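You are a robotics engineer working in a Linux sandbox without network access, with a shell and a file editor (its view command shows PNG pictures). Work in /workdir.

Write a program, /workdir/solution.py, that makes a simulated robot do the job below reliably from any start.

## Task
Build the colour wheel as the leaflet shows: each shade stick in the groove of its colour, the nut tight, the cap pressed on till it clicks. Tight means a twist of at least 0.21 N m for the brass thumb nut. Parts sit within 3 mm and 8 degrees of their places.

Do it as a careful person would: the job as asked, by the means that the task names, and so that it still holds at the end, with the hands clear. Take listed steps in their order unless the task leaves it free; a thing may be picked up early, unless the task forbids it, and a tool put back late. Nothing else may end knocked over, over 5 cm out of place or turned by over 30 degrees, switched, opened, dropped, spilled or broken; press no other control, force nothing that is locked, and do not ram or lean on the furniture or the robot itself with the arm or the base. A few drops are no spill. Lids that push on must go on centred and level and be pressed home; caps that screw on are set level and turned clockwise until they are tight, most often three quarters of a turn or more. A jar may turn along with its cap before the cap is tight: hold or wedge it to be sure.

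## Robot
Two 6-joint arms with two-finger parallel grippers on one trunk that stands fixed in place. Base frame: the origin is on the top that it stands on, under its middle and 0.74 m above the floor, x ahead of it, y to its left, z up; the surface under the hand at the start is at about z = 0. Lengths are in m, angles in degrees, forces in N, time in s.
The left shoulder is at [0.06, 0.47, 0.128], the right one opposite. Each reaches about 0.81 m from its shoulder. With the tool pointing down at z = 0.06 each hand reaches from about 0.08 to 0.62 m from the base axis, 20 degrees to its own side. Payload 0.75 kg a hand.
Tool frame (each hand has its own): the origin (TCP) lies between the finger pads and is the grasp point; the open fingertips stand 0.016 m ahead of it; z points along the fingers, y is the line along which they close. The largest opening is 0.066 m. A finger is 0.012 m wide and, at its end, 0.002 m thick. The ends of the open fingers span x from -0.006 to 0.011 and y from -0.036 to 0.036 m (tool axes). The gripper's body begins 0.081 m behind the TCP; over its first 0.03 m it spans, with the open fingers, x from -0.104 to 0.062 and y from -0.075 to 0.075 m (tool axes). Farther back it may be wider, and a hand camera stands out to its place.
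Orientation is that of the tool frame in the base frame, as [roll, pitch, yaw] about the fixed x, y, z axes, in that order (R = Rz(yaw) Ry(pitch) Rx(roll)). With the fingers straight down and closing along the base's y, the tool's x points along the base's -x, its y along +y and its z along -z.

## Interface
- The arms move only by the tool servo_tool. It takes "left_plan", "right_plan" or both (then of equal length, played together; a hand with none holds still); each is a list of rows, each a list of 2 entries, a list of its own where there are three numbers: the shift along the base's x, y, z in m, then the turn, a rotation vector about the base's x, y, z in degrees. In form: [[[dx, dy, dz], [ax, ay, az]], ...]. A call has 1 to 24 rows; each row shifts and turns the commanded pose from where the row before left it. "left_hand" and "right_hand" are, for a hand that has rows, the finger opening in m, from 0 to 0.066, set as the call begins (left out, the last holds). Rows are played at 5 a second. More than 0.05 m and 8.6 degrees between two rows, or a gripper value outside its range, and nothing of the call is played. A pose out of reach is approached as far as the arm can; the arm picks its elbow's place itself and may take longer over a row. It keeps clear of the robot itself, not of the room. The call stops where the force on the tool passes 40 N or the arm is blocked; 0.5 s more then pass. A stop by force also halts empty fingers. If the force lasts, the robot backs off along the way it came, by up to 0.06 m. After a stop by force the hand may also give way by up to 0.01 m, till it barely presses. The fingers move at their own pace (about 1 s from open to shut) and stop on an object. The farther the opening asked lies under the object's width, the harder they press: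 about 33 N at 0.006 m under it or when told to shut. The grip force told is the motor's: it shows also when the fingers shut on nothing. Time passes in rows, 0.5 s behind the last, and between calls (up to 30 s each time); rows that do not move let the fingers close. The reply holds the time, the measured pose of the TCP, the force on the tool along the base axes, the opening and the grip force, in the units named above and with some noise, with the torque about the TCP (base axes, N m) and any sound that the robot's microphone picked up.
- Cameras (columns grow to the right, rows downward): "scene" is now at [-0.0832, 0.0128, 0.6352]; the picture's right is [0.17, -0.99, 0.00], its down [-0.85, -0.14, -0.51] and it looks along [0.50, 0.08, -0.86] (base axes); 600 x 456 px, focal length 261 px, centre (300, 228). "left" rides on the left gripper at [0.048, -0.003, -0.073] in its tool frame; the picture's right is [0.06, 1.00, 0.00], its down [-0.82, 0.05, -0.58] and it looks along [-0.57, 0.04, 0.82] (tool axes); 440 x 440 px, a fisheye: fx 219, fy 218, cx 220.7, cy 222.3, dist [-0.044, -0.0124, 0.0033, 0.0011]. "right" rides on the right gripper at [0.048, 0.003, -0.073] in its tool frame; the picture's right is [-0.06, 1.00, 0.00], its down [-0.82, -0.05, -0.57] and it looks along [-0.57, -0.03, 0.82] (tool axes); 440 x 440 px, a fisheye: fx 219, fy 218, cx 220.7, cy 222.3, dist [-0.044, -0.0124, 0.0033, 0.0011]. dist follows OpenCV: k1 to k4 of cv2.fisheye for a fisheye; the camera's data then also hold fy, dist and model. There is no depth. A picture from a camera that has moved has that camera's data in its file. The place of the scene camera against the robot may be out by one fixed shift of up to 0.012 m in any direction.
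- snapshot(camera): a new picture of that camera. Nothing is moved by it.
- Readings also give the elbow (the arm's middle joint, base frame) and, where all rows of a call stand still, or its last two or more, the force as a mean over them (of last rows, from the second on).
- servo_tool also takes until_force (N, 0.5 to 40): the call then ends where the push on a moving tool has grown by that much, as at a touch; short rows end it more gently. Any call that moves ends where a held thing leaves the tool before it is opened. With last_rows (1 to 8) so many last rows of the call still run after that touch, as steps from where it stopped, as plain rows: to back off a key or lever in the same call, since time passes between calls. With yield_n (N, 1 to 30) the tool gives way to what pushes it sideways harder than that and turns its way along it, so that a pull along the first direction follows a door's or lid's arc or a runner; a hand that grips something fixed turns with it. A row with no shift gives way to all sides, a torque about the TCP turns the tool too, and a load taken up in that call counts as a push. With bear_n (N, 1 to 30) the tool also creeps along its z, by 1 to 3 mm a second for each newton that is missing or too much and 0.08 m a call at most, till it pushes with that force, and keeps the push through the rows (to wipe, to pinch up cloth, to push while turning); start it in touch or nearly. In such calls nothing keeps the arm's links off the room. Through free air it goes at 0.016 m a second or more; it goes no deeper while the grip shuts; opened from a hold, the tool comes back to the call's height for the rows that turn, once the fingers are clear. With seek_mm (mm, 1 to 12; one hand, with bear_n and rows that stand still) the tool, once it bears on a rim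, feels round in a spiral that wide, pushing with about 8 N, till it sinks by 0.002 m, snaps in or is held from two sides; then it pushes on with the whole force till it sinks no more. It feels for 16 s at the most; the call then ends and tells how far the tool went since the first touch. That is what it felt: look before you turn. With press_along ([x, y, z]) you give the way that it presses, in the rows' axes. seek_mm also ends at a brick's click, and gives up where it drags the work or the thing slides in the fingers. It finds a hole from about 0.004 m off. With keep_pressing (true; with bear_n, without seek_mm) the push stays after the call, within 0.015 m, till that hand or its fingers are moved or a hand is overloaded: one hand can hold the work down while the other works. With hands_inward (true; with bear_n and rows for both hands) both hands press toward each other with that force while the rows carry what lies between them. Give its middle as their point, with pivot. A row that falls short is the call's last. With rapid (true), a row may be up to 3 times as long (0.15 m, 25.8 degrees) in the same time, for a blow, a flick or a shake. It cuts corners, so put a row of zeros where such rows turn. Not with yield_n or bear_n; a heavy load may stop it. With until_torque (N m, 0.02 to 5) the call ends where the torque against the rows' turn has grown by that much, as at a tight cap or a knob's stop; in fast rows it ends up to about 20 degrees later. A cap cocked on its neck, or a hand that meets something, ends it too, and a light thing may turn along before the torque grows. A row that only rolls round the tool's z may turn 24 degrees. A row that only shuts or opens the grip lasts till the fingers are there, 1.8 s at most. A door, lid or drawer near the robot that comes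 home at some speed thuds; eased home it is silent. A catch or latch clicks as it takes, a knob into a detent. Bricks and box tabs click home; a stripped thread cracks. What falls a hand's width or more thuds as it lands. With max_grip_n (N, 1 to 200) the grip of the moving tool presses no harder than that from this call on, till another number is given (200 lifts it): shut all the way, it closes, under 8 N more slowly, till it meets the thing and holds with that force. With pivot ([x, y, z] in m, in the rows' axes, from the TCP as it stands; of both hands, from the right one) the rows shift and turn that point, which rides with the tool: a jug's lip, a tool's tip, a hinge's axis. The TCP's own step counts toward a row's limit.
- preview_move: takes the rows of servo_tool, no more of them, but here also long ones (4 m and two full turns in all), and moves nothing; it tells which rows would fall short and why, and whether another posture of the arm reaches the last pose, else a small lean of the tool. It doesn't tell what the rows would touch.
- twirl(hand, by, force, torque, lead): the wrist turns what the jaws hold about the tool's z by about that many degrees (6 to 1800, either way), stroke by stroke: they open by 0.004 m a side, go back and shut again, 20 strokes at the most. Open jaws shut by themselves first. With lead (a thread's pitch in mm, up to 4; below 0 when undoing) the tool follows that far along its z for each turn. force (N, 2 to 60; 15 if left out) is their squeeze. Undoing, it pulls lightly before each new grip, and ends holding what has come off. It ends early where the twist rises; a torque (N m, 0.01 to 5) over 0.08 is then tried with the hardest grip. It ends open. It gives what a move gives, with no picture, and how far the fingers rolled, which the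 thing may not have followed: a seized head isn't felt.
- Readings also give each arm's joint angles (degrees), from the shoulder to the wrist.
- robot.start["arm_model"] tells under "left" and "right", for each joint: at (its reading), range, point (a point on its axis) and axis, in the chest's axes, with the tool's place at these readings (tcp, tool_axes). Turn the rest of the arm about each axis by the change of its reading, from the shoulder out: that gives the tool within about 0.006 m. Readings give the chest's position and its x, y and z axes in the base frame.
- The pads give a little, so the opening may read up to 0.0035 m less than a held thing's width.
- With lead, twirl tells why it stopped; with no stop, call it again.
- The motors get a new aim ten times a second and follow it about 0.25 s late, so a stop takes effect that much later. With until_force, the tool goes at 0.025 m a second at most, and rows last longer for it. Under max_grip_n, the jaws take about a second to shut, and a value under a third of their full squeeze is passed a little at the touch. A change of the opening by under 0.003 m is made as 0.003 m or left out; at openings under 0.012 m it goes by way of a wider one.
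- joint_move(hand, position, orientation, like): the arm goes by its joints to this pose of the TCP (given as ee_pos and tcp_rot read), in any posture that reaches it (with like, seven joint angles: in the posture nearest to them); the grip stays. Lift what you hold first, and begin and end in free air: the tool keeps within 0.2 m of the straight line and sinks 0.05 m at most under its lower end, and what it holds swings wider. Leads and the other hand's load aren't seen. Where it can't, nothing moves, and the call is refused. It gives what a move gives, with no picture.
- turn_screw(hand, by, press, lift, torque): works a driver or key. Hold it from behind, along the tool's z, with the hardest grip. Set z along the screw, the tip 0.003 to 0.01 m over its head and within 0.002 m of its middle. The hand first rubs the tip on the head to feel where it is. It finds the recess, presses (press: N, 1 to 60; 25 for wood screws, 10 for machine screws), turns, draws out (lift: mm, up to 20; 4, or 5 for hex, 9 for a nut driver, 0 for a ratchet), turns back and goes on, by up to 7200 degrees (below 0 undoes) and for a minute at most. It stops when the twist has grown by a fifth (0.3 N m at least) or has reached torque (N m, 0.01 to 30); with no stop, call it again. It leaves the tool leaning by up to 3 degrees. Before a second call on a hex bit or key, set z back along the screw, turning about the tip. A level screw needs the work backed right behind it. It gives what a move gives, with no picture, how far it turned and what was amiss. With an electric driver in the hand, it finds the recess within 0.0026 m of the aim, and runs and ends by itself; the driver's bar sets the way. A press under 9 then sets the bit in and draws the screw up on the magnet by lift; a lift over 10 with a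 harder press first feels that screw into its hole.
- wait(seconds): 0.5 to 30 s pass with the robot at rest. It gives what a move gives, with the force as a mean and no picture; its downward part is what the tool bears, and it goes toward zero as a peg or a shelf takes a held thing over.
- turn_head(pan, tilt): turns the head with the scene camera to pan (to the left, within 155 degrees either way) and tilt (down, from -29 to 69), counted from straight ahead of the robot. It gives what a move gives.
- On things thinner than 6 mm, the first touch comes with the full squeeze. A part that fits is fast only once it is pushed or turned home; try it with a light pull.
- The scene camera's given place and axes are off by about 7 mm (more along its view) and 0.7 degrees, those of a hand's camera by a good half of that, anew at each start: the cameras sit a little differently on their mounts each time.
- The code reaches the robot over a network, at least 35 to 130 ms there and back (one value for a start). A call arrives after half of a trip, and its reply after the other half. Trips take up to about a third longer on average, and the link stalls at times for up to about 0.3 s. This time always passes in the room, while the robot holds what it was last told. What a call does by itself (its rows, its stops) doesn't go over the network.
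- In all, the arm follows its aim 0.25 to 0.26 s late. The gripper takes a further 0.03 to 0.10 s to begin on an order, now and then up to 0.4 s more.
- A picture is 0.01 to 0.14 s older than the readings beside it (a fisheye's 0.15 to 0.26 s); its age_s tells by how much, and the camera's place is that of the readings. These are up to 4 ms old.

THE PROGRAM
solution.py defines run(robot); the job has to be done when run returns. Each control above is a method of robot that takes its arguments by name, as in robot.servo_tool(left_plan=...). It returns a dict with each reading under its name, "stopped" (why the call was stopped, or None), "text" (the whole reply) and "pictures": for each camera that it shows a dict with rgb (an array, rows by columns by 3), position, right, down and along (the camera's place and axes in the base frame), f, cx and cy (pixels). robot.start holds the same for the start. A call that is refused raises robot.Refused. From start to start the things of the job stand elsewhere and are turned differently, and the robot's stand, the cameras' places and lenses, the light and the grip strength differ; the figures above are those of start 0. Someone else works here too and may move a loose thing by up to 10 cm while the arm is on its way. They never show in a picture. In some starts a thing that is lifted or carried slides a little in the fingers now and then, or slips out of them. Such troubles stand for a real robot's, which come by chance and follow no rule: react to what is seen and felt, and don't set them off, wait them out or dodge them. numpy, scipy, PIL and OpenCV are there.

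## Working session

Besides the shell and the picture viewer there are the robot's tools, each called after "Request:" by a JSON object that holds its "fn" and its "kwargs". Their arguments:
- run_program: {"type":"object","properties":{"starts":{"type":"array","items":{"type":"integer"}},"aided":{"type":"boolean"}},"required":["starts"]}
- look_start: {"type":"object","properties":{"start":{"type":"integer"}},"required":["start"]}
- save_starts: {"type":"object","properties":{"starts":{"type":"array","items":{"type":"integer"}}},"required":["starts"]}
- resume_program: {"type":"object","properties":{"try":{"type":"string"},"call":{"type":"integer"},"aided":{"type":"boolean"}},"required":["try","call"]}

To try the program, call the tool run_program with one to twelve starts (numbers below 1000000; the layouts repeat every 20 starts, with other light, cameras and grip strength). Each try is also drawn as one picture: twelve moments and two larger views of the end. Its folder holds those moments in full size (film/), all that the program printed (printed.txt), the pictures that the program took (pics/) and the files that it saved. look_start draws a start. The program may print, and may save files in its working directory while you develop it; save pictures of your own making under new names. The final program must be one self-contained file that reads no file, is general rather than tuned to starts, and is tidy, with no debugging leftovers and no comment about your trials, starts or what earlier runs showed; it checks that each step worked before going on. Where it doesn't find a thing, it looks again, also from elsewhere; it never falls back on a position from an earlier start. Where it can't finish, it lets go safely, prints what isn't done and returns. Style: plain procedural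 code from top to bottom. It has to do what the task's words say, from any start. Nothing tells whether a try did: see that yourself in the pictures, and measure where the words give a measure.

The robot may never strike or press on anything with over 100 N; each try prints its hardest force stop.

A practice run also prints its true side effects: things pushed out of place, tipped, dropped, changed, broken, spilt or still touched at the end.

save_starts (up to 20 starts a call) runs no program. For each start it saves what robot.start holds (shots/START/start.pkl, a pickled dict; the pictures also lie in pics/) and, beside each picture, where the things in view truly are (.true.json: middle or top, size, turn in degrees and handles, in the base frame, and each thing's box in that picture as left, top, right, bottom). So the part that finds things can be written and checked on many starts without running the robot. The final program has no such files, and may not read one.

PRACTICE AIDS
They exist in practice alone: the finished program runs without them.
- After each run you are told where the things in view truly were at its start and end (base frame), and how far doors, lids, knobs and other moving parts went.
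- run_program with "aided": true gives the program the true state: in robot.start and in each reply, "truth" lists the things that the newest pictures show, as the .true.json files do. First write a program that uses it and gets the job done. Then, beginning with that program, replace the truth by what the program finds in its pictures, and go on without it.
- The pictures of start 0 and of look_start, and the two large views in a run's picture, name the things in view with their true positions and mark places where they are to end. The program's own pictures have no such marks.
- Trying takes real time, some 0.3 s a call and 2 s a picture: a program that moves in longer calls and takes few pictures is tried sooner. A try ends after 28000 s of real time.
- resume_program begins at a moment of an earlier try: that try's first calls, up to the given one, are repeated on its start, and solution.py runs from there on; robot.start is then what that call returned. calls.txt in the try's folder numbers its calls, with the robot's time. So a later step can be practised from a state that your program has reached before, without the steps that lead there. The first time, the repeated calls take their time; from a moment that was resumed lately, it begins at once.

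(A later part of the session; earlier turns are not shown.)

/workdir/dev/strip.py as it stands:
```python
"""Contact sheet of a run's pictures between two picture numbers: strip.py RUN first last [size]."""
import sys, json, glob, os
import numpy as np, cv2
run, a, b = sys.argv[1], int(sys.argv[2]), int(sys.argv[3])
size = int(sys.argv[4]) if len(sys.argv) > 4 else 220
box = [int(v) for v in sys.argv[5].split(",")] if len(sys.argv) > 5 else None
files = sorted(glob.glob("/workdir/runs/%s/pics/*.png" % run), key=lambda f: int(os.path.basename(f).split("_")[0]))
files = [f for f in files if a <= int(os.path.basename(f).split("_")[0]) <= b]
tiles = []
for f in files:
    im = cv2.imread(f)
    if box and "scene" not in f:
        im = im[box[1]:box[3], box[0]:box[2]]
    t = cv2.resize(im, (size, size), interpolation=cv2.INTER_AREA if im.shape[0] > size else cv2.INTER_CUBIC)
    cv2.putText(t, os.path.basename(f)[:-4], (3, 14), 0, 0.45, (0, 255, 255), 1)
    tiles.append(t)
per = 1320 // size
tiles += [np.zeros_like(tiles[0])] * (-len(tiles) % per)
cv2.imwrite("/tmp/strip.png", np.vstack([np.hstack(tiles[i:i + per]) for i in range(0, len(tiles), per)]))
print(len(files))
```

View /workdir/runs/062_start364/film.png

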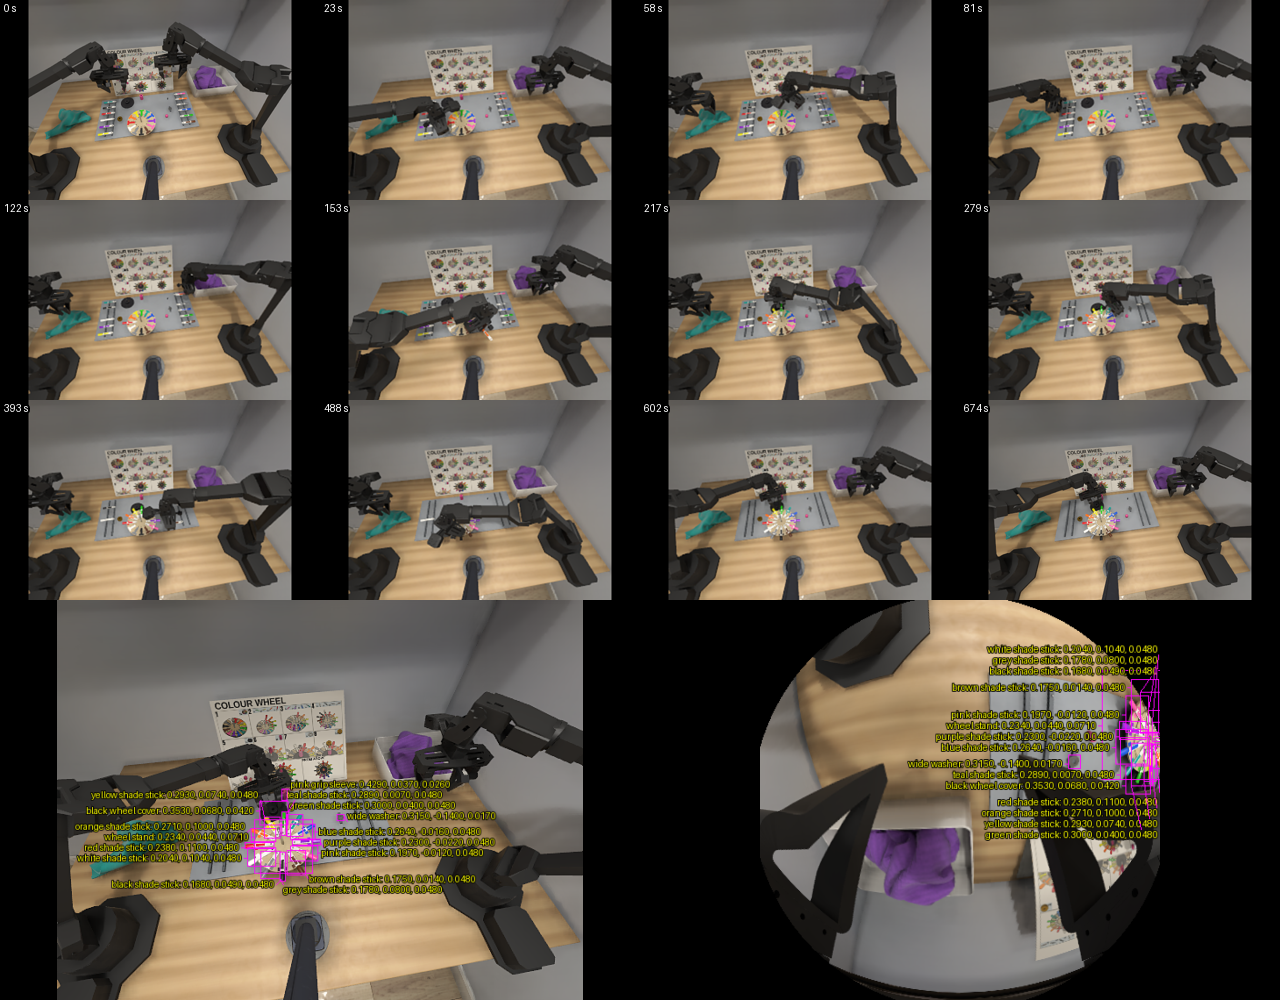

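```bash
cd /workdir && cat src/g_way.py src/h_plan.py; tail -12 runs/062_start364/calls.txt
```

```text
# ---------------------------------------------------------------- keeping clear

PARTS = list(COLOURS) + list(SHAPES)
MAT_HALF = np.array([0.14, 0.3])
PARK = {"left": frame(tool_axes(0), [0.24, 0.34, 0.23]), "right": frame(tool_axes(0), [0.24, -0.34, 0.23])}


def title(name):
    return name + " stick" * (name in COLOURS)


def seat(name):
    """Where a part belongs, in the wheel's frame."""
    if name in COLOURS:
        return frame(groove_axes(name)) @ frame(None, [PIN_CIRCLE, 0, STICK_THICK])
    if name == "cap":
        return frame(None, UP * (POST_HEIGHT - 0.0085))
    below = list(SHAPES)[:list(SHAPES).index(name)]
    return frame(None, UP * (STICK_THICK + sum(map(height_of, below))))


def over_wheel(points, radius=0.09):
    """Which points lie over the wheel's top."""
    local = apply(inverse(WORLD["wheel"]), points)
    return (np.hypot(local[..., 0], local[..., 1]) < radius) & (local[..., 2] > -0.012)


def floor_at(point, around=0.0):
    """The height of the cover, the wheel, the mat or the table under a point; the mat counts as that much wider."""
    if over_wheel(point):
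        radius, thick = SHAPES["cover"][1]
        return WHEEL_TOP + STICK_THICK + thick * ("cover" in WORLD["built"] and over_wheel(point, radius))
    return MAT_TOP if np.all(np.abs(apply(inverse(WORLD["mat"]), point)[:2]) < MAT_HALF + around) else 0.0


def handle(name, pose):
    """The point of a part that the fingers go to."""
    return apply(pose, NAIL * (name in COLOURS))


def outline(name):
    """Points on a part's surface, in its own frame."""
    if name in COLOURS:
        return np.array([[x, y, 0] for x in np.linspace(STICK_BACK, NAIL_END - 0.003, 11) for y in (-0.006, 0.006)] + [[NAIL_END, 0, 0]])
    rims = np.array(SHAPES[name])
    return np.vstack([ring(r, z, 6 + int(r * 600)) for r, z in np.vstack([rims, (rims[1:] + rims[:-1]) / 2])])


def lowest(name, pose):
    return min(apply(pose, outline(name))[:, 2].min(), pose[2, 3])


def resting(name, pose, floor):
    """The pose moved up or down until the part's lowest point is at this height."""
    return shifted(pose, UP * (floor - lowest(name, pose)))


def obstacles(but=None, coming=()):
    """Points on all that a hand must not touch: wheel, parts in place or coming, loose parts, racks, trunk, leaflet, basket, cloth.
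    The part that is to be taken is left out, and so is the wheel's top around it if it lies there."""
    wheel = [ring(r, 0.003, int(r * 560)) for r in np.arange(0.082, 0.02, -0.012)] + [ring(0.065, -0.03, 30)]
    wheel += [ring(0.0035, z, 4) for z in np.arange(POST_HEIGHT, 0, -0.008)]
    wheel += [apply(seat(name), outline(name)) for name in WORLD["built"] + list(coming) if name != but]
    wheel = apply(WORLD["wheel"], np.vstack(wheel))
    if but in WORLD["places"]:
        spot = handle(but, WORLD["places"][but])
        wheel = wheel[(wheel[:, 2] > floor_at(spot) + 0.003) | (np.linalg.norm(wheel - spot, axis=1) > 0.04)]
    trunk = [ring(0.045 if z < 0.1 else 0.034, z, 24) for z in np.arange(0.01, 0.35, 0.012)]
    leaflet = [[MAT_HALF[0] + 0.027 + 0.45 * z, y, z] for z in np.arange(0, 0.29, 0.018) for y in np.arange(-0.27, 0.28, 0.018)]
    beside = [[0.08 + x, -0.35 - y, z] for x in np.arange(0, 0.2, 0.018) for y in np.arange(0, 0.25, 0.018)
              for z in (0.03, 0.06, 0.09) if z > 0.08 or x * y == 0]
    beside += [[x, y, 0.03] for x in np.arange(-0.1, 0.11, 0.02) for y in np.arange(0.41, 0.6, 0.02)]
    parts = [apply(pose, outline(name)) for name, pose in WORLD["places"].items() if name != but]
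    return np.vstack([wheel, apply(WORLD["mat"], leaflet + beside)] + trunk + parts + WORLD["rails"])


def hand_boxes(opening):
    """Boxes round the gripper's body, its two cameras and its fingers, in the tool frame."""
    boxes = [[[-0.039, -0.076, -0.22], [0.032, 0.076, -0.078]], [[0.03, -0.011, -0.096], [0.062, 0.011, -0.074]],
             [[-0.12, -0.025, -0.145], [-0.06, 0.025, -0.095]], [[-0.06, -0.015, -0.16], [-0.039, 0.015, -0.11]]]
    lengths = (0, 0.009, 0.02, 0.032, 0.044, 0.06, 0.094)
    for near, far in zip(lengths, lengths[1:]):
        back, front, thick = max(-0.003 - 0.35 * far, -0.028), min(0.008 + 0.27 * far, 0.032), 0.002 + 0.23 * far if far <= 0.06 else 0.04
        boxes += [[[back, inner, 0.016 - far], [front, inner + thick, 0.016 - near]] for inner in (opening / 2, -opening / 2 - thick)]
    return np.array(boxes)


def clearance(pose, boxes, points):
    """Least distance from the boxes of a hand at this pose to the points."""
    local = apply(inverse(pose), points)
    local = local[np.all((local > boxes[:, 0].min(0) - 0.03) & (local < boxes[:, 1].max(0) + 0.03), 1)][:, None]
    outside = np.maximum(np.maximum(boxes[:, 0] - local, local - boxes[:, 1]), 0)
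    return np.sqrt((outside ** 2).sum(2).min(initial=0.03 ** 2))


def raised(hand, pose, height):
    """The pose lifted to a height, and drawn away from the trunk and towards the shoulder as far as need be."""
    lifted = shifted(pose, UP * max(0, height - pose[2, 3]))
    camera = apply(lifted, [-0.09, 0, -0.12]) * [1, 1, 0]
    if height > pose[2, 3]:
        lifted = shifted(lifted, unit(camera) * np.clip(0.1 - np.linalg.norm(camera), 0, 0.02))
    inward = unit((ARMS[hand]["shoulder"] - pose[:3, 3]) * [1, 1, 0])
    for pull in np.arange(0, 0.09, 0.005):
        if posture(hand, shifted(lifted, pull * inward)) is not None:
            return shifted(lifted, pull * inward)
    return pose


def ways(hand, goal):
    """Ways to a pose, each as legs up, across and down: the low and straight ones first, then those that turn in the open,
    and at last those that begin by drawing away from the wheel."""
    q, start = ARMS[hand]["q"], hand_pose(hand)
    near = np.linalg.norm(gap(goal, start) * np.repeat([1, 0.1], 3)) < 0.05
    side = np.sign(ARMS[hand]["shoulder"][1])
    choices = [(0, 0, None)] * int(near) + [(height, bow, None) for height in (0.075, 0.105, 0.14, 0.175, 0.21, 0.24)
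                                            for bow in ((0,) if near else (0, 0.05, -0.05, 0.11, -0.11))]
    choices += [(0.21, 0, [x, side * y, 0.21]) for y in (0.15, 0.05, 0.25) for x in (0.2, 0.27, 0.13)]
    for away in (0, 0.04):
        foot = shifted(start, away * unit((start - WORLD["wheel"])[:3, 3] * [1, 1, 0]))
        for height, bow, place in choices:
            try:
                up = line(hand, q, foot, 0.01) if away else []
                up += line(hand, ([q] + up)[-1], raised(hand, foot, height)) if height > start[2, 3] + 0.003 else []
                across = []
                for stop in ([frame(end[:3, :3], place) for end in (start, goal)] if place else []) + [raised(hand, goal, height)]:
                    across += line(hand, ([q] + up + across)[-1], stop, bow=bow)
                yield up, across, line(hand, across[-1], goal, 0.02) if height > goal[2, 3] else []
            except Trouble:
                continue


def load_clearance(name, pose, points):
    """Least distance from a part at this pose, taken as a box or a cylinder, to the points."""
    local, body = apply(inverse(pose), points), outline(name)
    if name in SHAPES:
        local = np.c_[np.hypot(local[:, 0], local[:, 1]), np.zeros(len(local)), local[:, 2]]
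    return clearance(np.eye(4), np.array([[body.min(0), body.max(0)]]), local)


def route(hand, goal, opening):
    """The legs of the first clear way to a pose, or else of the clearest; None if all are too narrow."""
    arm, points, boxes = ARMS[hand], obstacles(), hand_boxes(opening)

    def room(pose):
        return min(clearance(pose, boxes, points), load_clearance(arm["load"], pose @ arm["held"], points) if arm["load"] else 1)

    def margin(q):
        pose = forward(hand, q + arm["offsets"])[0]
        return (room(pose) + 0.001) / min([0.018] + [0.001 + spare + 0.15 * np.linalg.norm(pose[:3, 3] - end) for end, spare in ends])

    ends = [(pose[:3, 3], 0.8 * room(pose)) for pose in (hand_pose(hand), goal)]
    best = (0.45, None)
    for legs in ways(hand, goal):
        path = np.array(sum(legs, [arm["q"]]))
        least = min(map(margin, np.vstack([path[1:], (path[1:] + path[:-1]) / 2])))
        if least >= 1:
            return legs
        best = max(best, (least, legs), key=lambda way: way[0])
    return best[1]


def park(hand):
    if np.linalg.norm(gap(PARK[hand], hand_pose(hand)) * np.repeat([1, 0.1], 3)) > 0.02:
        travel(hand, PARK[hand])


def travel(hand, goal, opening=None):
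    """Takes the hand and its load to a pose, if need be by way of its parking place; the other hand makes room first."""
    width = max(opening or 0, reading(hand, "gripper_width"))
    if goal is not PARK[hand]:
        park(HANDS[1 - HANDS.index(hand)])
    legs = route(hand, goal, width)
    if legs is None and goal is not PARK[hand]:
        park(hand)
        legs = route(hand, goal, width)
    if legs is None:
        raise Trouble("the %s hand finds no clear way" % hand)
    legs = [leg for leg in legs if leg]
    for leg in legs:
        follow(hand, leg, opening=opening if leg is legs[0] else None, rest=2 * (leg is legs[-1]))



# ---------------------------------------------------------------- choosing grips

WIDTHS = {"cover": 0.028, "sleeve": 0.022, "washer": 0.022, "nut": 0.029, "cap": 0.0173, **{colour: 0.0124 for colour in COLOURS}}
OPENINGS = {name: width + (0.011 if name == "washer" else 0.015) for name, width in WIDTHS.items()}
# Where a round part is gripped: the height on its axis, and how far the fingertips reach past that point.
GRIP_POINTS = {"cover": (0.016, 0.007), "sleeve": (0.018, 0.008), "washer": (0.001, 0.004), "nut": (0.0095, 0.007), "cap": (0.007, 0.0048)}
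# Grips on the nail of a stick that lies flat or raised: cost, lean, and how far the fingertips reach below its face.
FLAT_GRIPS = ((0, 0, 0.002), (2, 6, 0.002), (12, -15, 0.0015), (13, 20, 0.0015), (15, -30, 0.001))
RAISED_GRIPS = ((0, 7, 0.0065), (1, 12, 0.0065), (2, 0, 0.0065), (9, 0, 0.002), (11, 0, 0.0005))
TIP = np.array([0.003, 0, 0.016])
NAIL = np.array([0.062, 0, 0])


def doubt():
    """A chance cost that grows with each failed attempt, so that the next one goes about it differently."""
    return WORLD["attempt"] * WORLD["dice"].rand()


def strain(hand, pose, name, points, rise=0.02):
    """How awkward a pose is for the hand, open for a part or else shut, by reach and by room; infinite where it will not do."""
    postures = [posture(hand, shifted(pose, UP * z), 2 * DEG) for z in (rise, 0)]
    if postures[0] is None or postures[1] is None:
        return np.inf
    boxes = hand_boxes(OPENINGS.get(name, 0))
    room, above = (clearance(shifted(pose, UP * z), boxes, points) for z in (0, 0.015))
    corners = apply(pose, np.where(pose[2, :3] > 0, boxes[:4, 0], boxes[:4, 1]))
    if room < 0.002 or any(corner[2] < floor_at(corner, 0.06) + 0.006 for corner in corners):
        return np.inf
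    return max(0, 42 - postures[0][2] / DEG) / 6 + max(0, 0.005 - room) * 400 + max(0, 0.012 - above) * 300


def round_grip(name, heading, lean):
    """The tool's pose in the frame of a round part."""
    height, reach = GRIP_POINTS[name]
    axes = tool_axes(heading, lean)
    return frame(axes, UP * height - axes @ [0.002, 0, TIP[2] - reach])


def grips(name, pose):
    """Ways to take a part that lies at this pose: their cost and the tool's pose in the part's frame."""
    floor = floor_at(handle(name, pose), 0.01 * (name in COLOURS))
    if name in COLOURS:
        flat = handle(name, pose)[2] < floor + 0.006
        for cost, lean, depth in FLAT_GRIPS if flat else RAISED_GRIPS:
            for more, further, heading in ((0, 0, 0), (5, 0.005, 0), (7, -0.005, 0), (9, 0, 180), (14, 0.005, 180), (16, -0.005, 180)):
                axes = tool_axes(heading * DEG, lean * DEG)
                yield cost + more, frame(axes, NAIL + [further, 0, -depth] - axes @ TIP)
        return
    upright, most = np.cos(12 * DEG), 80 if pose[2, 2] > -0.7 else 145
    headings = np.arange(0, 360, 15) * DEG if abs(pose[2, 2]) > upright else bearing(pose[2]) + np.array([0, np.pi])
    for lean in (0, 10, -10, 20, -20, 30, -30, 40, 50) if pose[2, 2] > upright else range(-most, most + 1, 5):
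        for heading in headings:
            grip = round_grip(name, heading, lean * DEG)
            slant = np.arccos(-(pose @ grip)[2, 2]) / DEG
            tips = apply(pose @ grip, TIP + [[0.005, 0, 0], [-0.005, 0, 0]])[:, 2].min()
            across = abs((pose @ grip)[:3, 1] @ WORLD["mat"][:3, 0]) if name == "washer" and pose[2, 3] > floor + 0.004 else 0
            if slant < 56 and across < 0.55:
                yield (lean / 20) ** 2 + (slant / 30) ** 2 + 3 * across, shifted(grip, pose[2, :3] * max(0, floor - 0.0005 - tips))


def holds(name, grip):
    """Ways to hold a part over its place: their cost and its pose in the wheel's frame as it goes over the pin or post.
    A part that is held much askew or back to front is hard to measure, and a cap hard to press."""
    if name in COLOURS:
        return [(30 * (grip[0, 0] > -0.97) + (pitch - 2) / 4 + (roll / 5) ** 2,
                 seat(name) @ frame(rotation([0, -pitch * DEG, 0]) @ rotation([roll * DEG, 0, 0])))
                for pitch in (2, 7) for roll in (0, 5, -5, 10, -10, 14, -14)]
    cost = 30 * (1 + grip[2, 2]) * (name == "cap" or grip[2, 2] > -0.85)
    return [(cost, frame(turn_z(turn * DEG), UP * (POST_HEIGHT - 0.006))) for turn in range(0, 360, 30)]


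def viewpoint(hand, name, above):
    """A pose over the post, moved aside until neither the fingers nor the load hide the wheel."""
    ahead, sight = unit(np.cross(above[:3, 1], UP)), above[:3, :3] @ [-0.4, 0, 1]
    to_wheel = (WORLD["wheel"] - above @ ARMS[hand]["mount"])[:3, 3]
    aside = max((to_wheel - sight * to_wheel[2] / sight[2]) @ ahead, 0.06 * (name == "cover"))
    return raised(hand, shifted(above, ahead * aside), 0)


def placing(hand, name, grip, points):
    """The easiest way to hold a part over its place with this grip: cost and pose in the wheel's frame."""
    ways = [(np.inf, None)]
    for cost, hold in holds(name, grip):
        goal = WORLD["wheel"] @ hold @ grip
        cost += strain(hand, goal, name, points)
        if name in SHAPES and cost < np.inf:
            cost += 0.2 * abs(posture(hand, goal)[5]) + strain(hand, shifted(goal, UP * (seat(name)[2, 3] - hold[2, 3] + 0.004)), name, points)
            cost += 0.2 * strain(hand, viewpoint(hand, name, shifted(goal, UP * 0.02)), name, points, 0)
        ways.append((cost + doubt(), hold))
    return min(ways, key=lambda way: way[0])


def takings(name, pose, points):
    """For each hand and lean the easiest way to take a part: cost, hand and grip, the best first."""
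    best = {}
    for hand in HANDS:
        for cost, grip in grips(name, pose):
            cost += strain(hand, pose @ grip, name, points)
            if cost < np.inf:
                cost += 0.2 * abs(posture(hand, pose @ grip)[5]) * (name in SHAPES) + doubt()
                key = (hand, round(grip[2, 0], 2))
                best[key] = min(best.get(key, (np.inf,)), (cost, hand, grip), key=lambda way: way[0])
    return sorted(best.values(), key=lambda way: way[0]) or [(np.inf, None, None)]


def plan(name, pose, coming=()):
    """The easiest way for one hand to bring a part to its place: whole cost, cost of placing it, hand and grip."""
    points, best = obstacles(name, coming), (np.inf, np.inf, None, None)
    for cost, hand, grip in takings(name, pose, points):
        if cost < best[0]:
            more = placing(hand, name, grip, points)[0]
            best = min(best, (cost + more, more, hand, grip), key=lambda way: way[0])
    return best


def free_spots(name):
    """Poses on the mat or the table, clear of everything, where a part could be set down; those between the arms first."""
    points = obstacles(name)
    tree, spots = cKDTree(points[points[:, 2] < 0.08, :2]), []
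    offset = frame(None, UP * STICK_THICK - NAIL) if name in COLOURS else np.eye(4)
    for x in np.arange(0.1, 0.42, 0.015):
        for y in np.arange(-0.18, 0.181, 0.02):
            for heading in np.arange(0, 360, 30 if name in COLOURS else 360) * DEG:
                pose = frame(turn_z(heading), [x, y, 0]) @ offset
                body = apply(pose, outline(name))
                floors = {floor_at(corner + spare) for corner in body[::len(body) // 3] for spare in ring(0.022, 0, 4)}
                room = tree.query(body[:, :2])[0].min()
                if len(floors) == 1 and room > 0.018:
                    spots.append((np.hypot(x - 0.16, y) - 3 * min(room, 0.04), shifted(pose, UP * floors.pop())))
    return [spot for _, spot in sorted(spots, key=lambda entry: entry[0])]


def plan_drag(name):
    """How shut fingertips, behind a stick or in a round part's bore, draw it into the open: cost, hand, first and last pose."""
    pose, points = WORLD["places"][name], obstacles(name)
    tree, best = cKDTree(points[:, :2]), (np.inf, None, None, None)
    middle = apply(pose, outline(name).mean(0))
    if name in COLOURS:
        height = floor_at(middle) + 0.002
        strokes = [apply(pose, [[x, side * 0.013, 0], [x, -side * 0.035, 0]]) for x in (0.008, 0.033, 0.058) for side in (1, -1)]
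    else:
        height = apply(pose, outline(name))[:, 2].max()
        strokes = [np.array([middle, middle + 0.05 * level(turn * DEG)]) for turn in range(0, 360, 30)]
    for stroke in strokes:
        gain = np.diff(tree.query(stroke[:, :2])[0])[0] - np.linalg.norm(stroke[0] - middle) / 3
        for hand in HANDS if gain > 0.01 and floor_at(stroke[1], 0.02) < height else ():
            for heading in np.arange(0, 360, 30) * DEG:
                for lean in (0, 15, 30, 45):
                    axes = tool_axes(heading, lean * DEG)
                    ends = [frame(axes, np.r_[at[:2], height] - axes @ TIP) for at in stroke]
                    cost = lean / 10 - 200 * gain + doubt() + sum(strain(hand, at, None, points) for at in ends)
                    best = min(best, (cost, hand, *ends), key=lambda way: way[0])
    return best


def nearer_hand(name):
    place = handle(name, WORLD["wheel"] @ seat(name))
    return min(HANDS, key=lambda hand: np.linalg.norm(place - ARMS[hand]["shoulder"]))


def plan_relay(hand, name, grip, tilts=(0, 12, 24)):
    """Where to set a part down with this grip so that it is easily brought to its place: whole cost and pose.
    A round part may be let go at a tilt that eases the hand's lean; from a slight one it rights itself.
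    One that was taken upside down is stood on its rim, to be taken again from its other side."""
    points, ways, spots = obstacles(name), [], free_spots(name)
    upright = np.cross(grip[:3, 2], -UP)
    for tilt in (0,) if name in COLOURS else tilts if grip[2, 2] < 0.4 else (90,) + tilts[4:]:
        attitude = rotation(unit(upright) * min(tilt * DEG, np.arccos(-np.clip(grip[2, 2], -1, 1))))
        for spot in spots:
            for turn in (0,) if name in COLOURS else np.arange(0, 360, 45) * DEG:
                pose = resting(name, spot @ frame(turn_z(turn) @ attitude), spot[2, 3])
                at = shifted(pose @ grip, UP * 0.002)
                cost = strain(hand, at, name, points, 0.06) + 400 * max(0, 0.015 - clearance(at, hand_boxes(0.05), points))
                if cost < 4 and (tilt != 90 or takings(name, pose, points)[0][0] < 9):
                    whole, last, taker, _ = plan(name, spot)
                    ways.append((cost + whole + tilt / 12, pose))
                    if taker == nearer_hand(name) and cost + whole - last < 1:
                        return ways[-1]
                    break
            if len(ways) > (150 if name in COLOURS else 8):
                break
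        if ways:
            break
    return min(ways, key=lambda way: way[0], default=(np.inf, None))
437 581.2 s servo_tool
438 583.0 s servo_tool
439 583.0 s snapshot
440 591.8 s joint_move
441 601.6 s joint_move
442 610.0 s joint_move
443 620.9 s joint_move
444 631.7 s joint_move
445 641.9 s joint_move
446 651.9 s joint_move
447 662.5 s joint_move
448 673.9 s joint_move
```

```bash
cd /workdir && cat build.sh src/dbg.py; echo ------; cat src/x8.py; echo -----; cat src/k_sticks.py; ls dev
```

```text
#!/bin/sh
cd /workdir
cat src/[a-w]_*.py > dev/lib.py
cat dev/lib.py src/dbg.py "$@" > solution.py
python -c "import solution"

# ---------------------------------------------------------------- debugging
import pickle, time, traceback
np.set_printoptions(precision=2, suppress=True, linewidth=220)
LOG = []; TRACE = []
def mm(T): return (T[:3, 3] * 1e3).round(1)
def eul(T): return Rotation.from_matrix(T[:3, :3]).as_euler("xyz", True).round(1)
def ps(T): return "None" if T is None else "%s %s" % (mm(T), eul(T))
def tr(*a): TRACE.append("[%.0f] " % WORLD["reply"]["time"] + " ".join(map(str, a)))
def say(*a): tr(*a); print(TRACE[-1])
def er(h, goal):
    e = gap(goal, hand_pose(h)); return "err %s %s F %s" % ((e[:3] * 1e3).round(1), (e[3:] / DEG).round(1), reading(h, "force"))
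def extra(r):
    return [l for l in r["text"].split("\n") if not l.startswith(("left_", "right_", "chest", "head pan", "time:", "stops so far", "left joints allow", "right joints allow"))]
def snap(): return pickle.dumps(({k: v for k, v in WORLD.items() if k not in ("robot", "reply")}, ARMS))
def restore(robot, blob):
    w, a = pickle.loads(blob); WORLD.clear(); WORLD.update(heard=[], shift=w.get("scene shift"), attempt=0, dice=np.random.RandomState(0)); WORLD.update(w, robot=robot, reply=robot.start); ARMS.update(a)
def wrap_fn(name, after):
    f = globals()[name]
    def g(*a, **k):
        r = f(*a, **k); after(r, *a, **k); return r
    globals()[name] = g
CALLS = [0]
def _looked(p, camera):
    CALLS[0] += 1
    if 0: tr("   camgap", (gap(camera_pose(p) @ inverse(ARMS[camera]["told_mount"]), forward(camera, p["q"])[0]) * np.repeat([1e3, 1 / DEG], 3)).round(1))
    LOG.append(dict(pic={k: v for k, v in p.items() if k != "image"}, camera=camera, time=WORLD["reply"]["time"], state=snap(), call=CALLS[0])); tr("look", len(LOG) - 1, camera, "call", CALLS[0])
def _noted(r, _):
    CALLS[0] += 1
    if extra(r) or r["stopped"]: tr("   !", r["stopped"], extra(r))
wrap_fn("look", _looked); wrap_fn("note", _noted)
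STEPS = []; _step = step
def step(h, g):
    q0 = ARMS[h]["q"].copy(); goal = line(h, q0, g)[-1]; r = _step(h, g); tr("   step", er(h, g))
    STEPS.append((h, q0, goal, solve(h, ARMS[h]["aim"], goal), ARMS[h]["q"].copy())); return r
wrap_fn("travel", lambda r, h, g, *a: tr("  travel", h, ps(g), er(h, g)))
wrap_fn("set_fingers", lambda r, h, o, **k: tr("   fingers", o, r, reading(h, "grip_force")))
wrap_fn("see_stick", lambda r, p, c, T, reach: tr("   see", c, None if r is None else ps(inverse(T) @ r), "at", ps(r)))
wrap_fn("measure_wheel", lambda r, p, *a: tr("   wheel", ps(inverse(WORLD["wheel"]) @ p["pose"] @ r[0]), r[2]))
wrap_fn("look_at_load", lambda r, h, *a: tr("   held", ps(ARMS[h]["held"]), "in seat", ps(inverse(WORLD["wheel"] @ seat(ARMS[h]["load"])) @ hand_pose(h) @ ARMS[h]["held"])))
wrap_fn("plan", lambda r, c, *a: tr("PLAN", c, round(r[0], 1), round(r[1], 1), r[2], ps(r[3])))
_see = see
def see(p, n, T, reach, loose=False):
    r = _see(p, n, T, reach, loose)
    if n in SHAPES: tr("   see", n, None if r is None else ps(inverse(T) @ r), "at", ps(r), "share %.2f" % SHARE[0])
    return r
SHARE = [0]
wrap_fn("see_round", lambda r, *a: SHARE.__setitem__(0, r[1]))
wrap_fn("see_round_anyhow", lambda r, p, n, T: tr("   anyhow", n, ps(r[0]), round(r[1], 2), shows_paint(p, r[0], n)))
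wrap_fn("calibrate", lambda r: tr("   calib cost %.1f" % r.cost, ps(WORLD["wheel"])))
_route = route
def route(*a):
    r = _route(*a)
    if r is None: pickle.dump((snap(), a), open("route.pkl", "wb")); tr("   NO ROUTE")
    return r
def save():
    pickle.dump(dict(log=LOG, state=snap(), steps=STEPS), open("log.pkl", "wb")); open("trace.txt", "w").write("\n".join(TRACE) + "\n")
def truths(*words):
    r = WORLD["robot"].snapshot(camera="scene"); CALLS[0] += 1
    for t in r.get("truth") or []:
        if any(w in t["name"] for w in words): say("   T", t["name"], t.get("centre"), t.get("foot_top_z"), "yaw", t.get("yaw"), "tilt", t.get("tilt"))
def mark(tag):
    pickle.dump(snap(), open("mark_%s.pkl" % tag, "wb")); say("MARK", tag, "call", CALLS[0])
def resume(robot, run, tag, call):
    import glob
    restore(robot, pickle.load(open(glob.glob("/workdir/runs/%s/mark_%s.pkl" % (run, tag))[0], "rb"))); CALLS[0] = call
    note(robot.wait(seconds=0.5))
def nut_view(hand, z):
    p = look(hand); wheel = look_at_wheel(p); T, sh = see_round(p, "nut", wheel @ frame(None, UP * z), 14, 0.006, 0.005)
    say("  nut", mm(inverse(wheel) @ T), round(sh, 2), "wheel", ps(wheel)); return wheel, (inverse(wheel) @ T)[2, 3]

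wrap_fn("misplacement", lambda r, p, n: tr("   misplaced", n, r * [1e3, 1e3, 1 / DEG, 1 / DEG]))
wrap_fn("bear_down", lambda r, h, f, g: tr("   bear", f, reading(h, "force"), "depth %.0f" % (1e3 * (forward(h, ARMS[h]["q"] + lag(h, ARMS[h]["q"], 0))[0] - ARMS[h]["aim"])[2, 3])))
wrap_fn("twist", lambda r, h: tr("     torque %.3f q5 %.1f" % (r, ARMS[h]["q"][5] / DEG), reading(h, "gripper_width"), reading(h, "force")))
wrap_fn("play", lambda r, h, *a, **k: "until_torque" in k and twist(h))
wrap_fn("twist_home", lambda r, h: tr("   twist %.3f" % r))
wrap_fn("build", lambda r, n, *a: (tr("BUILT", n, "call", CALLS[0]), pickle.dump(snap(), open("mark_%s.pkl" % n, "wb"))))
wrap_fn("get_ready", lambda r: (tr("READY call", CALLS[0], ps(WORLD["wheel"]), len(WORLD["places"])), pickle.dump(snap(), open("mark_ready.pkl", "wb"))))
wrap_fn("inspect", lambda r, n, g: tr("  INSPECT", n, ps(g), r))
_print = print
def print(*a):
    if not (a and a[0] is (TRACE or [0])[-1]): tr("PRINT", *a)
    _print("[%.0f]" % WORLD["reply"]["time"], *a)
_run = run
def run(robot):
    try: _run(robot)
    except Exception: traceback.print_exc()
    tr("END"); save()
def resume_look(robot, run, index):
    e = pickle.load(open("/workdir/runs/%s/log.pkl" % run, "rb"))["log"][index]
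    restore(robot, e["state"]); CALLS[0] = e["call"]; note(robot.wait(seconds=0.5))
def hand_truths(hand, *words):
    r = WORLD["robot"].snapshot(camera=hand); CALLS[0] += 1
    say("   T", [(t["name"], t.get("centre"), t.get("yaw"), t.get("tilt")) for t in r.get("truth") or [] if any(w in t["name"] for w in words)])
------
def run(robot):
    try:
        resume(robot, "059_start116", "drop_red", 0)
        build("red", True)
    except Exception: traceback.print_exc()
    tr("END"); save()
-----


# ---------------------------------------------------------------- handling parts

# How far above their places the nut and the cap rest before they are turned or pressed home.
LOOSE = {"nut": 0.009, "cap": 0.004}


def flattened(pose):
    """The pose with its slight tilt left out; a marked tilt is kept."""
    return frame(turn_z(bearing(pose[:3, 0])), pose[:3, 3]) if pose[2, 2] > np.cos(5 * DEG) else pose


def see(picture, name, pose, reach, loose=False):
    """Finds a part near a pose, which may be loose in tilt too; returns None if it is not there."""
    if name in COLOURS:
        return see_stick(picture, name, pose, reach)
    pose, share = see_round(picture, name, pose, reach, *(0.003, 0.04) if loose else ())
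    return pose if share > 0.45 else None


def look_at_part(hand, name, reach):
    """Measures a loose part anew from where the hand stands."""
    pose = WORLD["places"].pop(name)
    pose = see(look(hand), name, pose, reach, pose[2, 2] < 0.99)
    if pose is None:
        raise Trouble("the %s is not where it was" % title(name))
    WORLD["places"][name] = flattened(pose)
    return WORLD["places"][name]


def look_at_load(hand, strict=True):
    """Measures how the load sits in the fingers; returns the picture."""
    arm, picture = ARMS[hand], look(hand)
    pose = see(picture, arm["load"], hand_pose(hand) @ arm["held"], 24, True)
    if reading(hand, "gripper_width") < 0.006 or (pose is None and strict):
        raise Trouble("the %s is not in the fingers as it should be" % title(arm["load"]))
    if pose is not None:
        arm["held"] = inverse(hand_pose(hand)) @ pose
    return picture


def look_at_wheel(picture):
    """The wheel's pose as this close picture shows it; a marked shift, turn or tilt is noted for later."""
    pose, _, count = measure_wheel(picture, 0, (0.002, 0.008))
    if count < 45 or np.linalg.norm(gap(picture["pose"] @ pose, WORLD["wheel"]) * np.repeat([1, 0.15], 3)) > 0.002:
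        other, _, more = measure_wheel(picture, 24, (0.004, 0.03))
        pose, count = (other, more) if more > count else (pose, count)
    if count < 30:
        before, WORLD["wheel"] = WORLD["wheel"], spot_wheel(picture)[0]
        pose, _, count = measure_wheel(picture, 12, (0.004, 0.03))
        WORLD["wheel"] = before
    if count < 30:
        raise Trouble("the wheel is not where it was")
    pose = picture["pose"] @ pose
    shift = gap(pose, WORLD["wheel"])
    if np.linalg.norm(shift[3:5]) > DEG and count > 55:
        WORLD["wheel"] = pose
    elif np.linalg.norm(shift[:2]) > 0.003 or abs(shift[5]) > 2 * DEG:
        WORLD["wheel"] = frame(turn_z(shift[5]) @ WORLD["wheel"][:3, :3], WORLD["wheel"][:3, 3] + shift[:3] * [1, 1, 0])
    return pose


def take(hand, name, grip):
    """Picks a part up with this grip."""
    arm = ARMS[hand]
    travel(hand, shifted(WORLD["places"][name] @ grip, UP * 0.035), OPENINGS[name])
    pose = look_at_part(hand, name, 30)
    step(hand, shifted(pose @ grip, UP * 0.012))
    pose = look_at_part(hand, name, 8)
    lower(hand, pose @ grip)
    width = set_fingers(hand, 0.0, max_grip_n=18)
    if abs(width - WIDTHS[name]) > 0.004:
        raise Trouble("the fingers missed the %s" % title(name))
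    arm.update(load=name, held=inverse(hand_pose(hand)) @ WORLD["places"].pop(name))
    WORLD["heard"] = []
    move(hand, shifted(hand_pose(hand), UP * 0.016), 0.008)
    look_at_load(hand)


def let_go(hand):
    """Opens the fingers and lifts them clear, and notes where the load was left."""
    arm, name = ARMS[hand], ARMS[hand]["load"]
    WORLD["places"][name] = hand_pose(hand) @ arm["held"]
    arm.update(load=None, held=np.eye(4))
    set_fingers(hand, OPENINGS[name])
    move(hand, raised(hand, hand_pose(hand), hand_pose(hand)[2, 3] + 0.02), 0.01)


def set_down(hand):
    """Sets the load down at a free spot, upright if its grip allows."""
    arm, name = ARMS[hand], ARMS[hand]["load"]
    spot = plan_relay(hand, name, inverse(arm["held"]), (0, 12, 24, 32, 180))[1]
    if spot is None:
        raise Trouble("there is no room to set the %s down" % title(name))
    travel(hand, shifted(spot @ inverse(arm["held"]), UP * 0.025))
    look_at_load(hand, False)
    goal = spot @ inverse(arm["held"])
    lower(hand, shifted(goal, UP * max(0.001, floor_at(spot[:3, 3]) + 0.001 - apply(goal, TIP)[2])))
    let_go(hand)


def engage(hand, hold, wheel=None):
    """Lines the load's hole up over the pin or post and lowers it on to it, a little aside if it does not go."""
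    arm = ARMS[hand]

    def miss(aside):
        picture = look_at_load(hand)
        goal = shifted((look_at_wheel(picture) if wheel is None else wheel) @ hold, aside)
        error = gap(goal, hand_pose(hand) @ arm["held"])
        return goal @ inverse(arm["held"]), np.linalg.norm(error[:2]), -error[2]

    for offset in ((0, 0), (0, 0), (1, 0), (-1, 0), (0, 1), (0, -1)):
        aside = hand_pose(hand)[:3, :2] @ offset * [0.0013, 0.0013, 0]
        for attempt in range(5):
            goal, off, above = miss(aside)
            if off < 0.0008 + 0.0001 * attempt and above < 0.012:
                break
            settle(hand, shifted(goal, UP * 0.0085))
        lower(hand, shifted(goal, UP * 0.0003))
        _, off, above = miss(np.zeros(3))
        if off < (0.0016 if wheel is None else 0.003) and above < 0.0035:
            return
        move(hand, shifted(hand_pose(hand), UP * 0.013), 0.007)
    raise Trouble("the %s does not go on" % title(arm["load"]))


def misplacement(picture, name):
    """How far a part lies off its place on the wheel: sideways, upwards, in tilt and in turn; infinite if it is not seen there."""
    place = look_at_wheel(picture) @ seat(name)
    pose = see(picture, name, shifted(place, UP * LOOSE.get(name, 0) / 2), 12 + 1000 * LOOSE.get(name, 0), True)
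    if pose is None or (name in SHAPES and not shows_paint(picture, pose, name)) or (name == "white" and not shows_white_end(picture, pose)):
        return np.full(4, np.inf)
    miss = gap(inverse(place) @ pose, np.eye(4))
    return np.array([np.linalg.norm(miss[:2]), miss[2], np.linalg.norm(miss[3:5]), abs(miss[5]) * (name in COLOURS)])


def in_place(picture, name):
    """Whether a close picture shows a part in its groove or on the post, if not yet turned or pressed home."""
    limits = (0.0018, 0.002, 6 * DEG, 5 * DEG) if name in COLOURS else (0.003, 0.003 + LOOSE.get(name, 0), 8 * DEG, 1)
    return np.all(misplacement(picture, name) < limits)


def leave(hand):
    """Lets go of the load and checks that it is in its place."""
    name = ARMS[hand]["load"]
    let_go(hand)
    if not in_place(look(hand), name):
        raise Trouble("the %s is not seen in its place" % title(name))


def seat_stick(hand, hold):
    """Lowers the held stick's hole over its pin and leaves it in its groove."""
    travel(hand, shifted(WORLD["wheel"] @ hold @ inverse(ARMS[hand]["held"]), UP * 0.022))
    engage(hand, hold)
    leave(hand)


def lead_down(hand, hold, wheel, end):
    """Leads the load down the post to this height; where its bore catches, it is lifted off and tried a little aside."""
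    height, aside = hold[2, 3], np.zeros(3)
    asides = [level(turn * DEG) * size for size in (0.0013, 0.0022) for turn in (0, 180, 90, 270)]
    while height > end:
        deeper = max(end, height - 0.014)
        goal = wheel @ frame(hold[:3, :3], UP * deeper) @ inverse(ARMS[hand]["held"])
        step(hand, shifted(goal, aside))
        short = hand_pose(hand)[2, 3] - goal[2, 3]
        if short < 0.004:
            height = deeper
        elif asides:
            aside, height = asides.pop(0), deeper + short
            relax(hand)
            step(hand, shifted(goal, aside + UP * (short + 0.003)))
        else:
            relax(hand)
            return


def put_on_post(hand, hold):
    """Brings the held part's bore over the tip of the post and leads it down, but for the cap, to the parts below."""
    arm, name = ARMS[hand], ARMS[hand]["load"]
    above = shifted(WORLD["wheel"] @ hold @ inverse(arm["held"]), UP * 0.02)
    travel(hand, viewpoint(hand, name, above))
    wheel = look_at_wheel(look_at_load(hand))
    if np.linalg.norm(gap(above, hand_pose(hand))[:3]) > 0.01:
        travel(hand, shifted(wheel @ hold @ inverse(arm["held"]), UP * 0.02))
    engage(hand, hold, wheel)
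    if name != "cap":
        lead_down(hand, hold, wheel, seat(name)[2, 3] + LOOSE.get(name, 0) + (0.0045 if name == "washer" else 0.002))
        leave(hand)


def drag_clear(name):
    """Draws a part that no grip reaches into the open."""
    _, hand, first, last = plan_drag(name)
    if hand is None:
        raise Trouble("no hand reaches the %s" % title(name))
    set_fingers(hand, 0.0)
    travel(hand, shifted(first, UP * 0.012))
    step(hand, shifted(first, -UP * 0.003))
    play(hand, [shifted(ARMS[hand]["aim"], (last - first)[:3, 3] * k / 8) for k in range(1, 9)], rest=2)
    move(hand, shifted(hand_pose(hand), UP * 0.02), 0.01)
    WORLD["places"][name] = shifted(WORLD["places"][name], (last - first)[:3, 3] / 2)
    locate(name)


def pick(name):
    """Takes a part with a hand that can bring it to its place, by way of the table if it is better changed over or turned."""
    if takings(name, WORLD["places"][name], obstacles(name))[0][1] is None:
        drag_clear(name)
    for relays in range(3):
        cost, _, hand, grip = plan(name, WORLD["places"][name])
        first, giver, way = takings(name, WORLD["places"][name], obstacles(name))[0]
        if relays == 2 or cost <= first + 3.5 or cost <= first + 3.5 + plan_relay(giver, name, way)[0]:
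            break
        take(giver, name, way)
        set_down(giver)
        if name in COLOURS:
            look_at_part(giver, name, 24)
        else:
            locate(name)
    if hand is None:
        raise Trouble("no hand can bring the %s to its place" % title(name))
    take(hand, name, grip)
    return hand, placing(hand, name, grip, obstacles(name))[1]
Ts4.pkl
an1.py
an2.py
an3.py
an4.py
an5.py
an6.py
an7.py
base0.py
base1.py
ed.py
ends.py
fr.pkl
ld.py
lib.py
m1.py
m2.py
m3.py
m4.py
m5.py
off.py
p1.py
p2.py
p3.py
p4.py
p5.py
p6.py
plot.py
q1.py
q10.py
q11.py
q2.py
q3.py
q4.py
q5.py
q6.py
q7.py
q8.py
q9.py
show.py
strip.py
t1.py
t_cap.py
t_flip.py
t_nut.py
t_r2.py
t_round.py
t_route.py
t_white.py
v1.py
v2.py
v3.py
vis0.py
```

```bash
cd /workdir && python3 dev/strip.py 062_start364 440 500 330
```

```text
13
```

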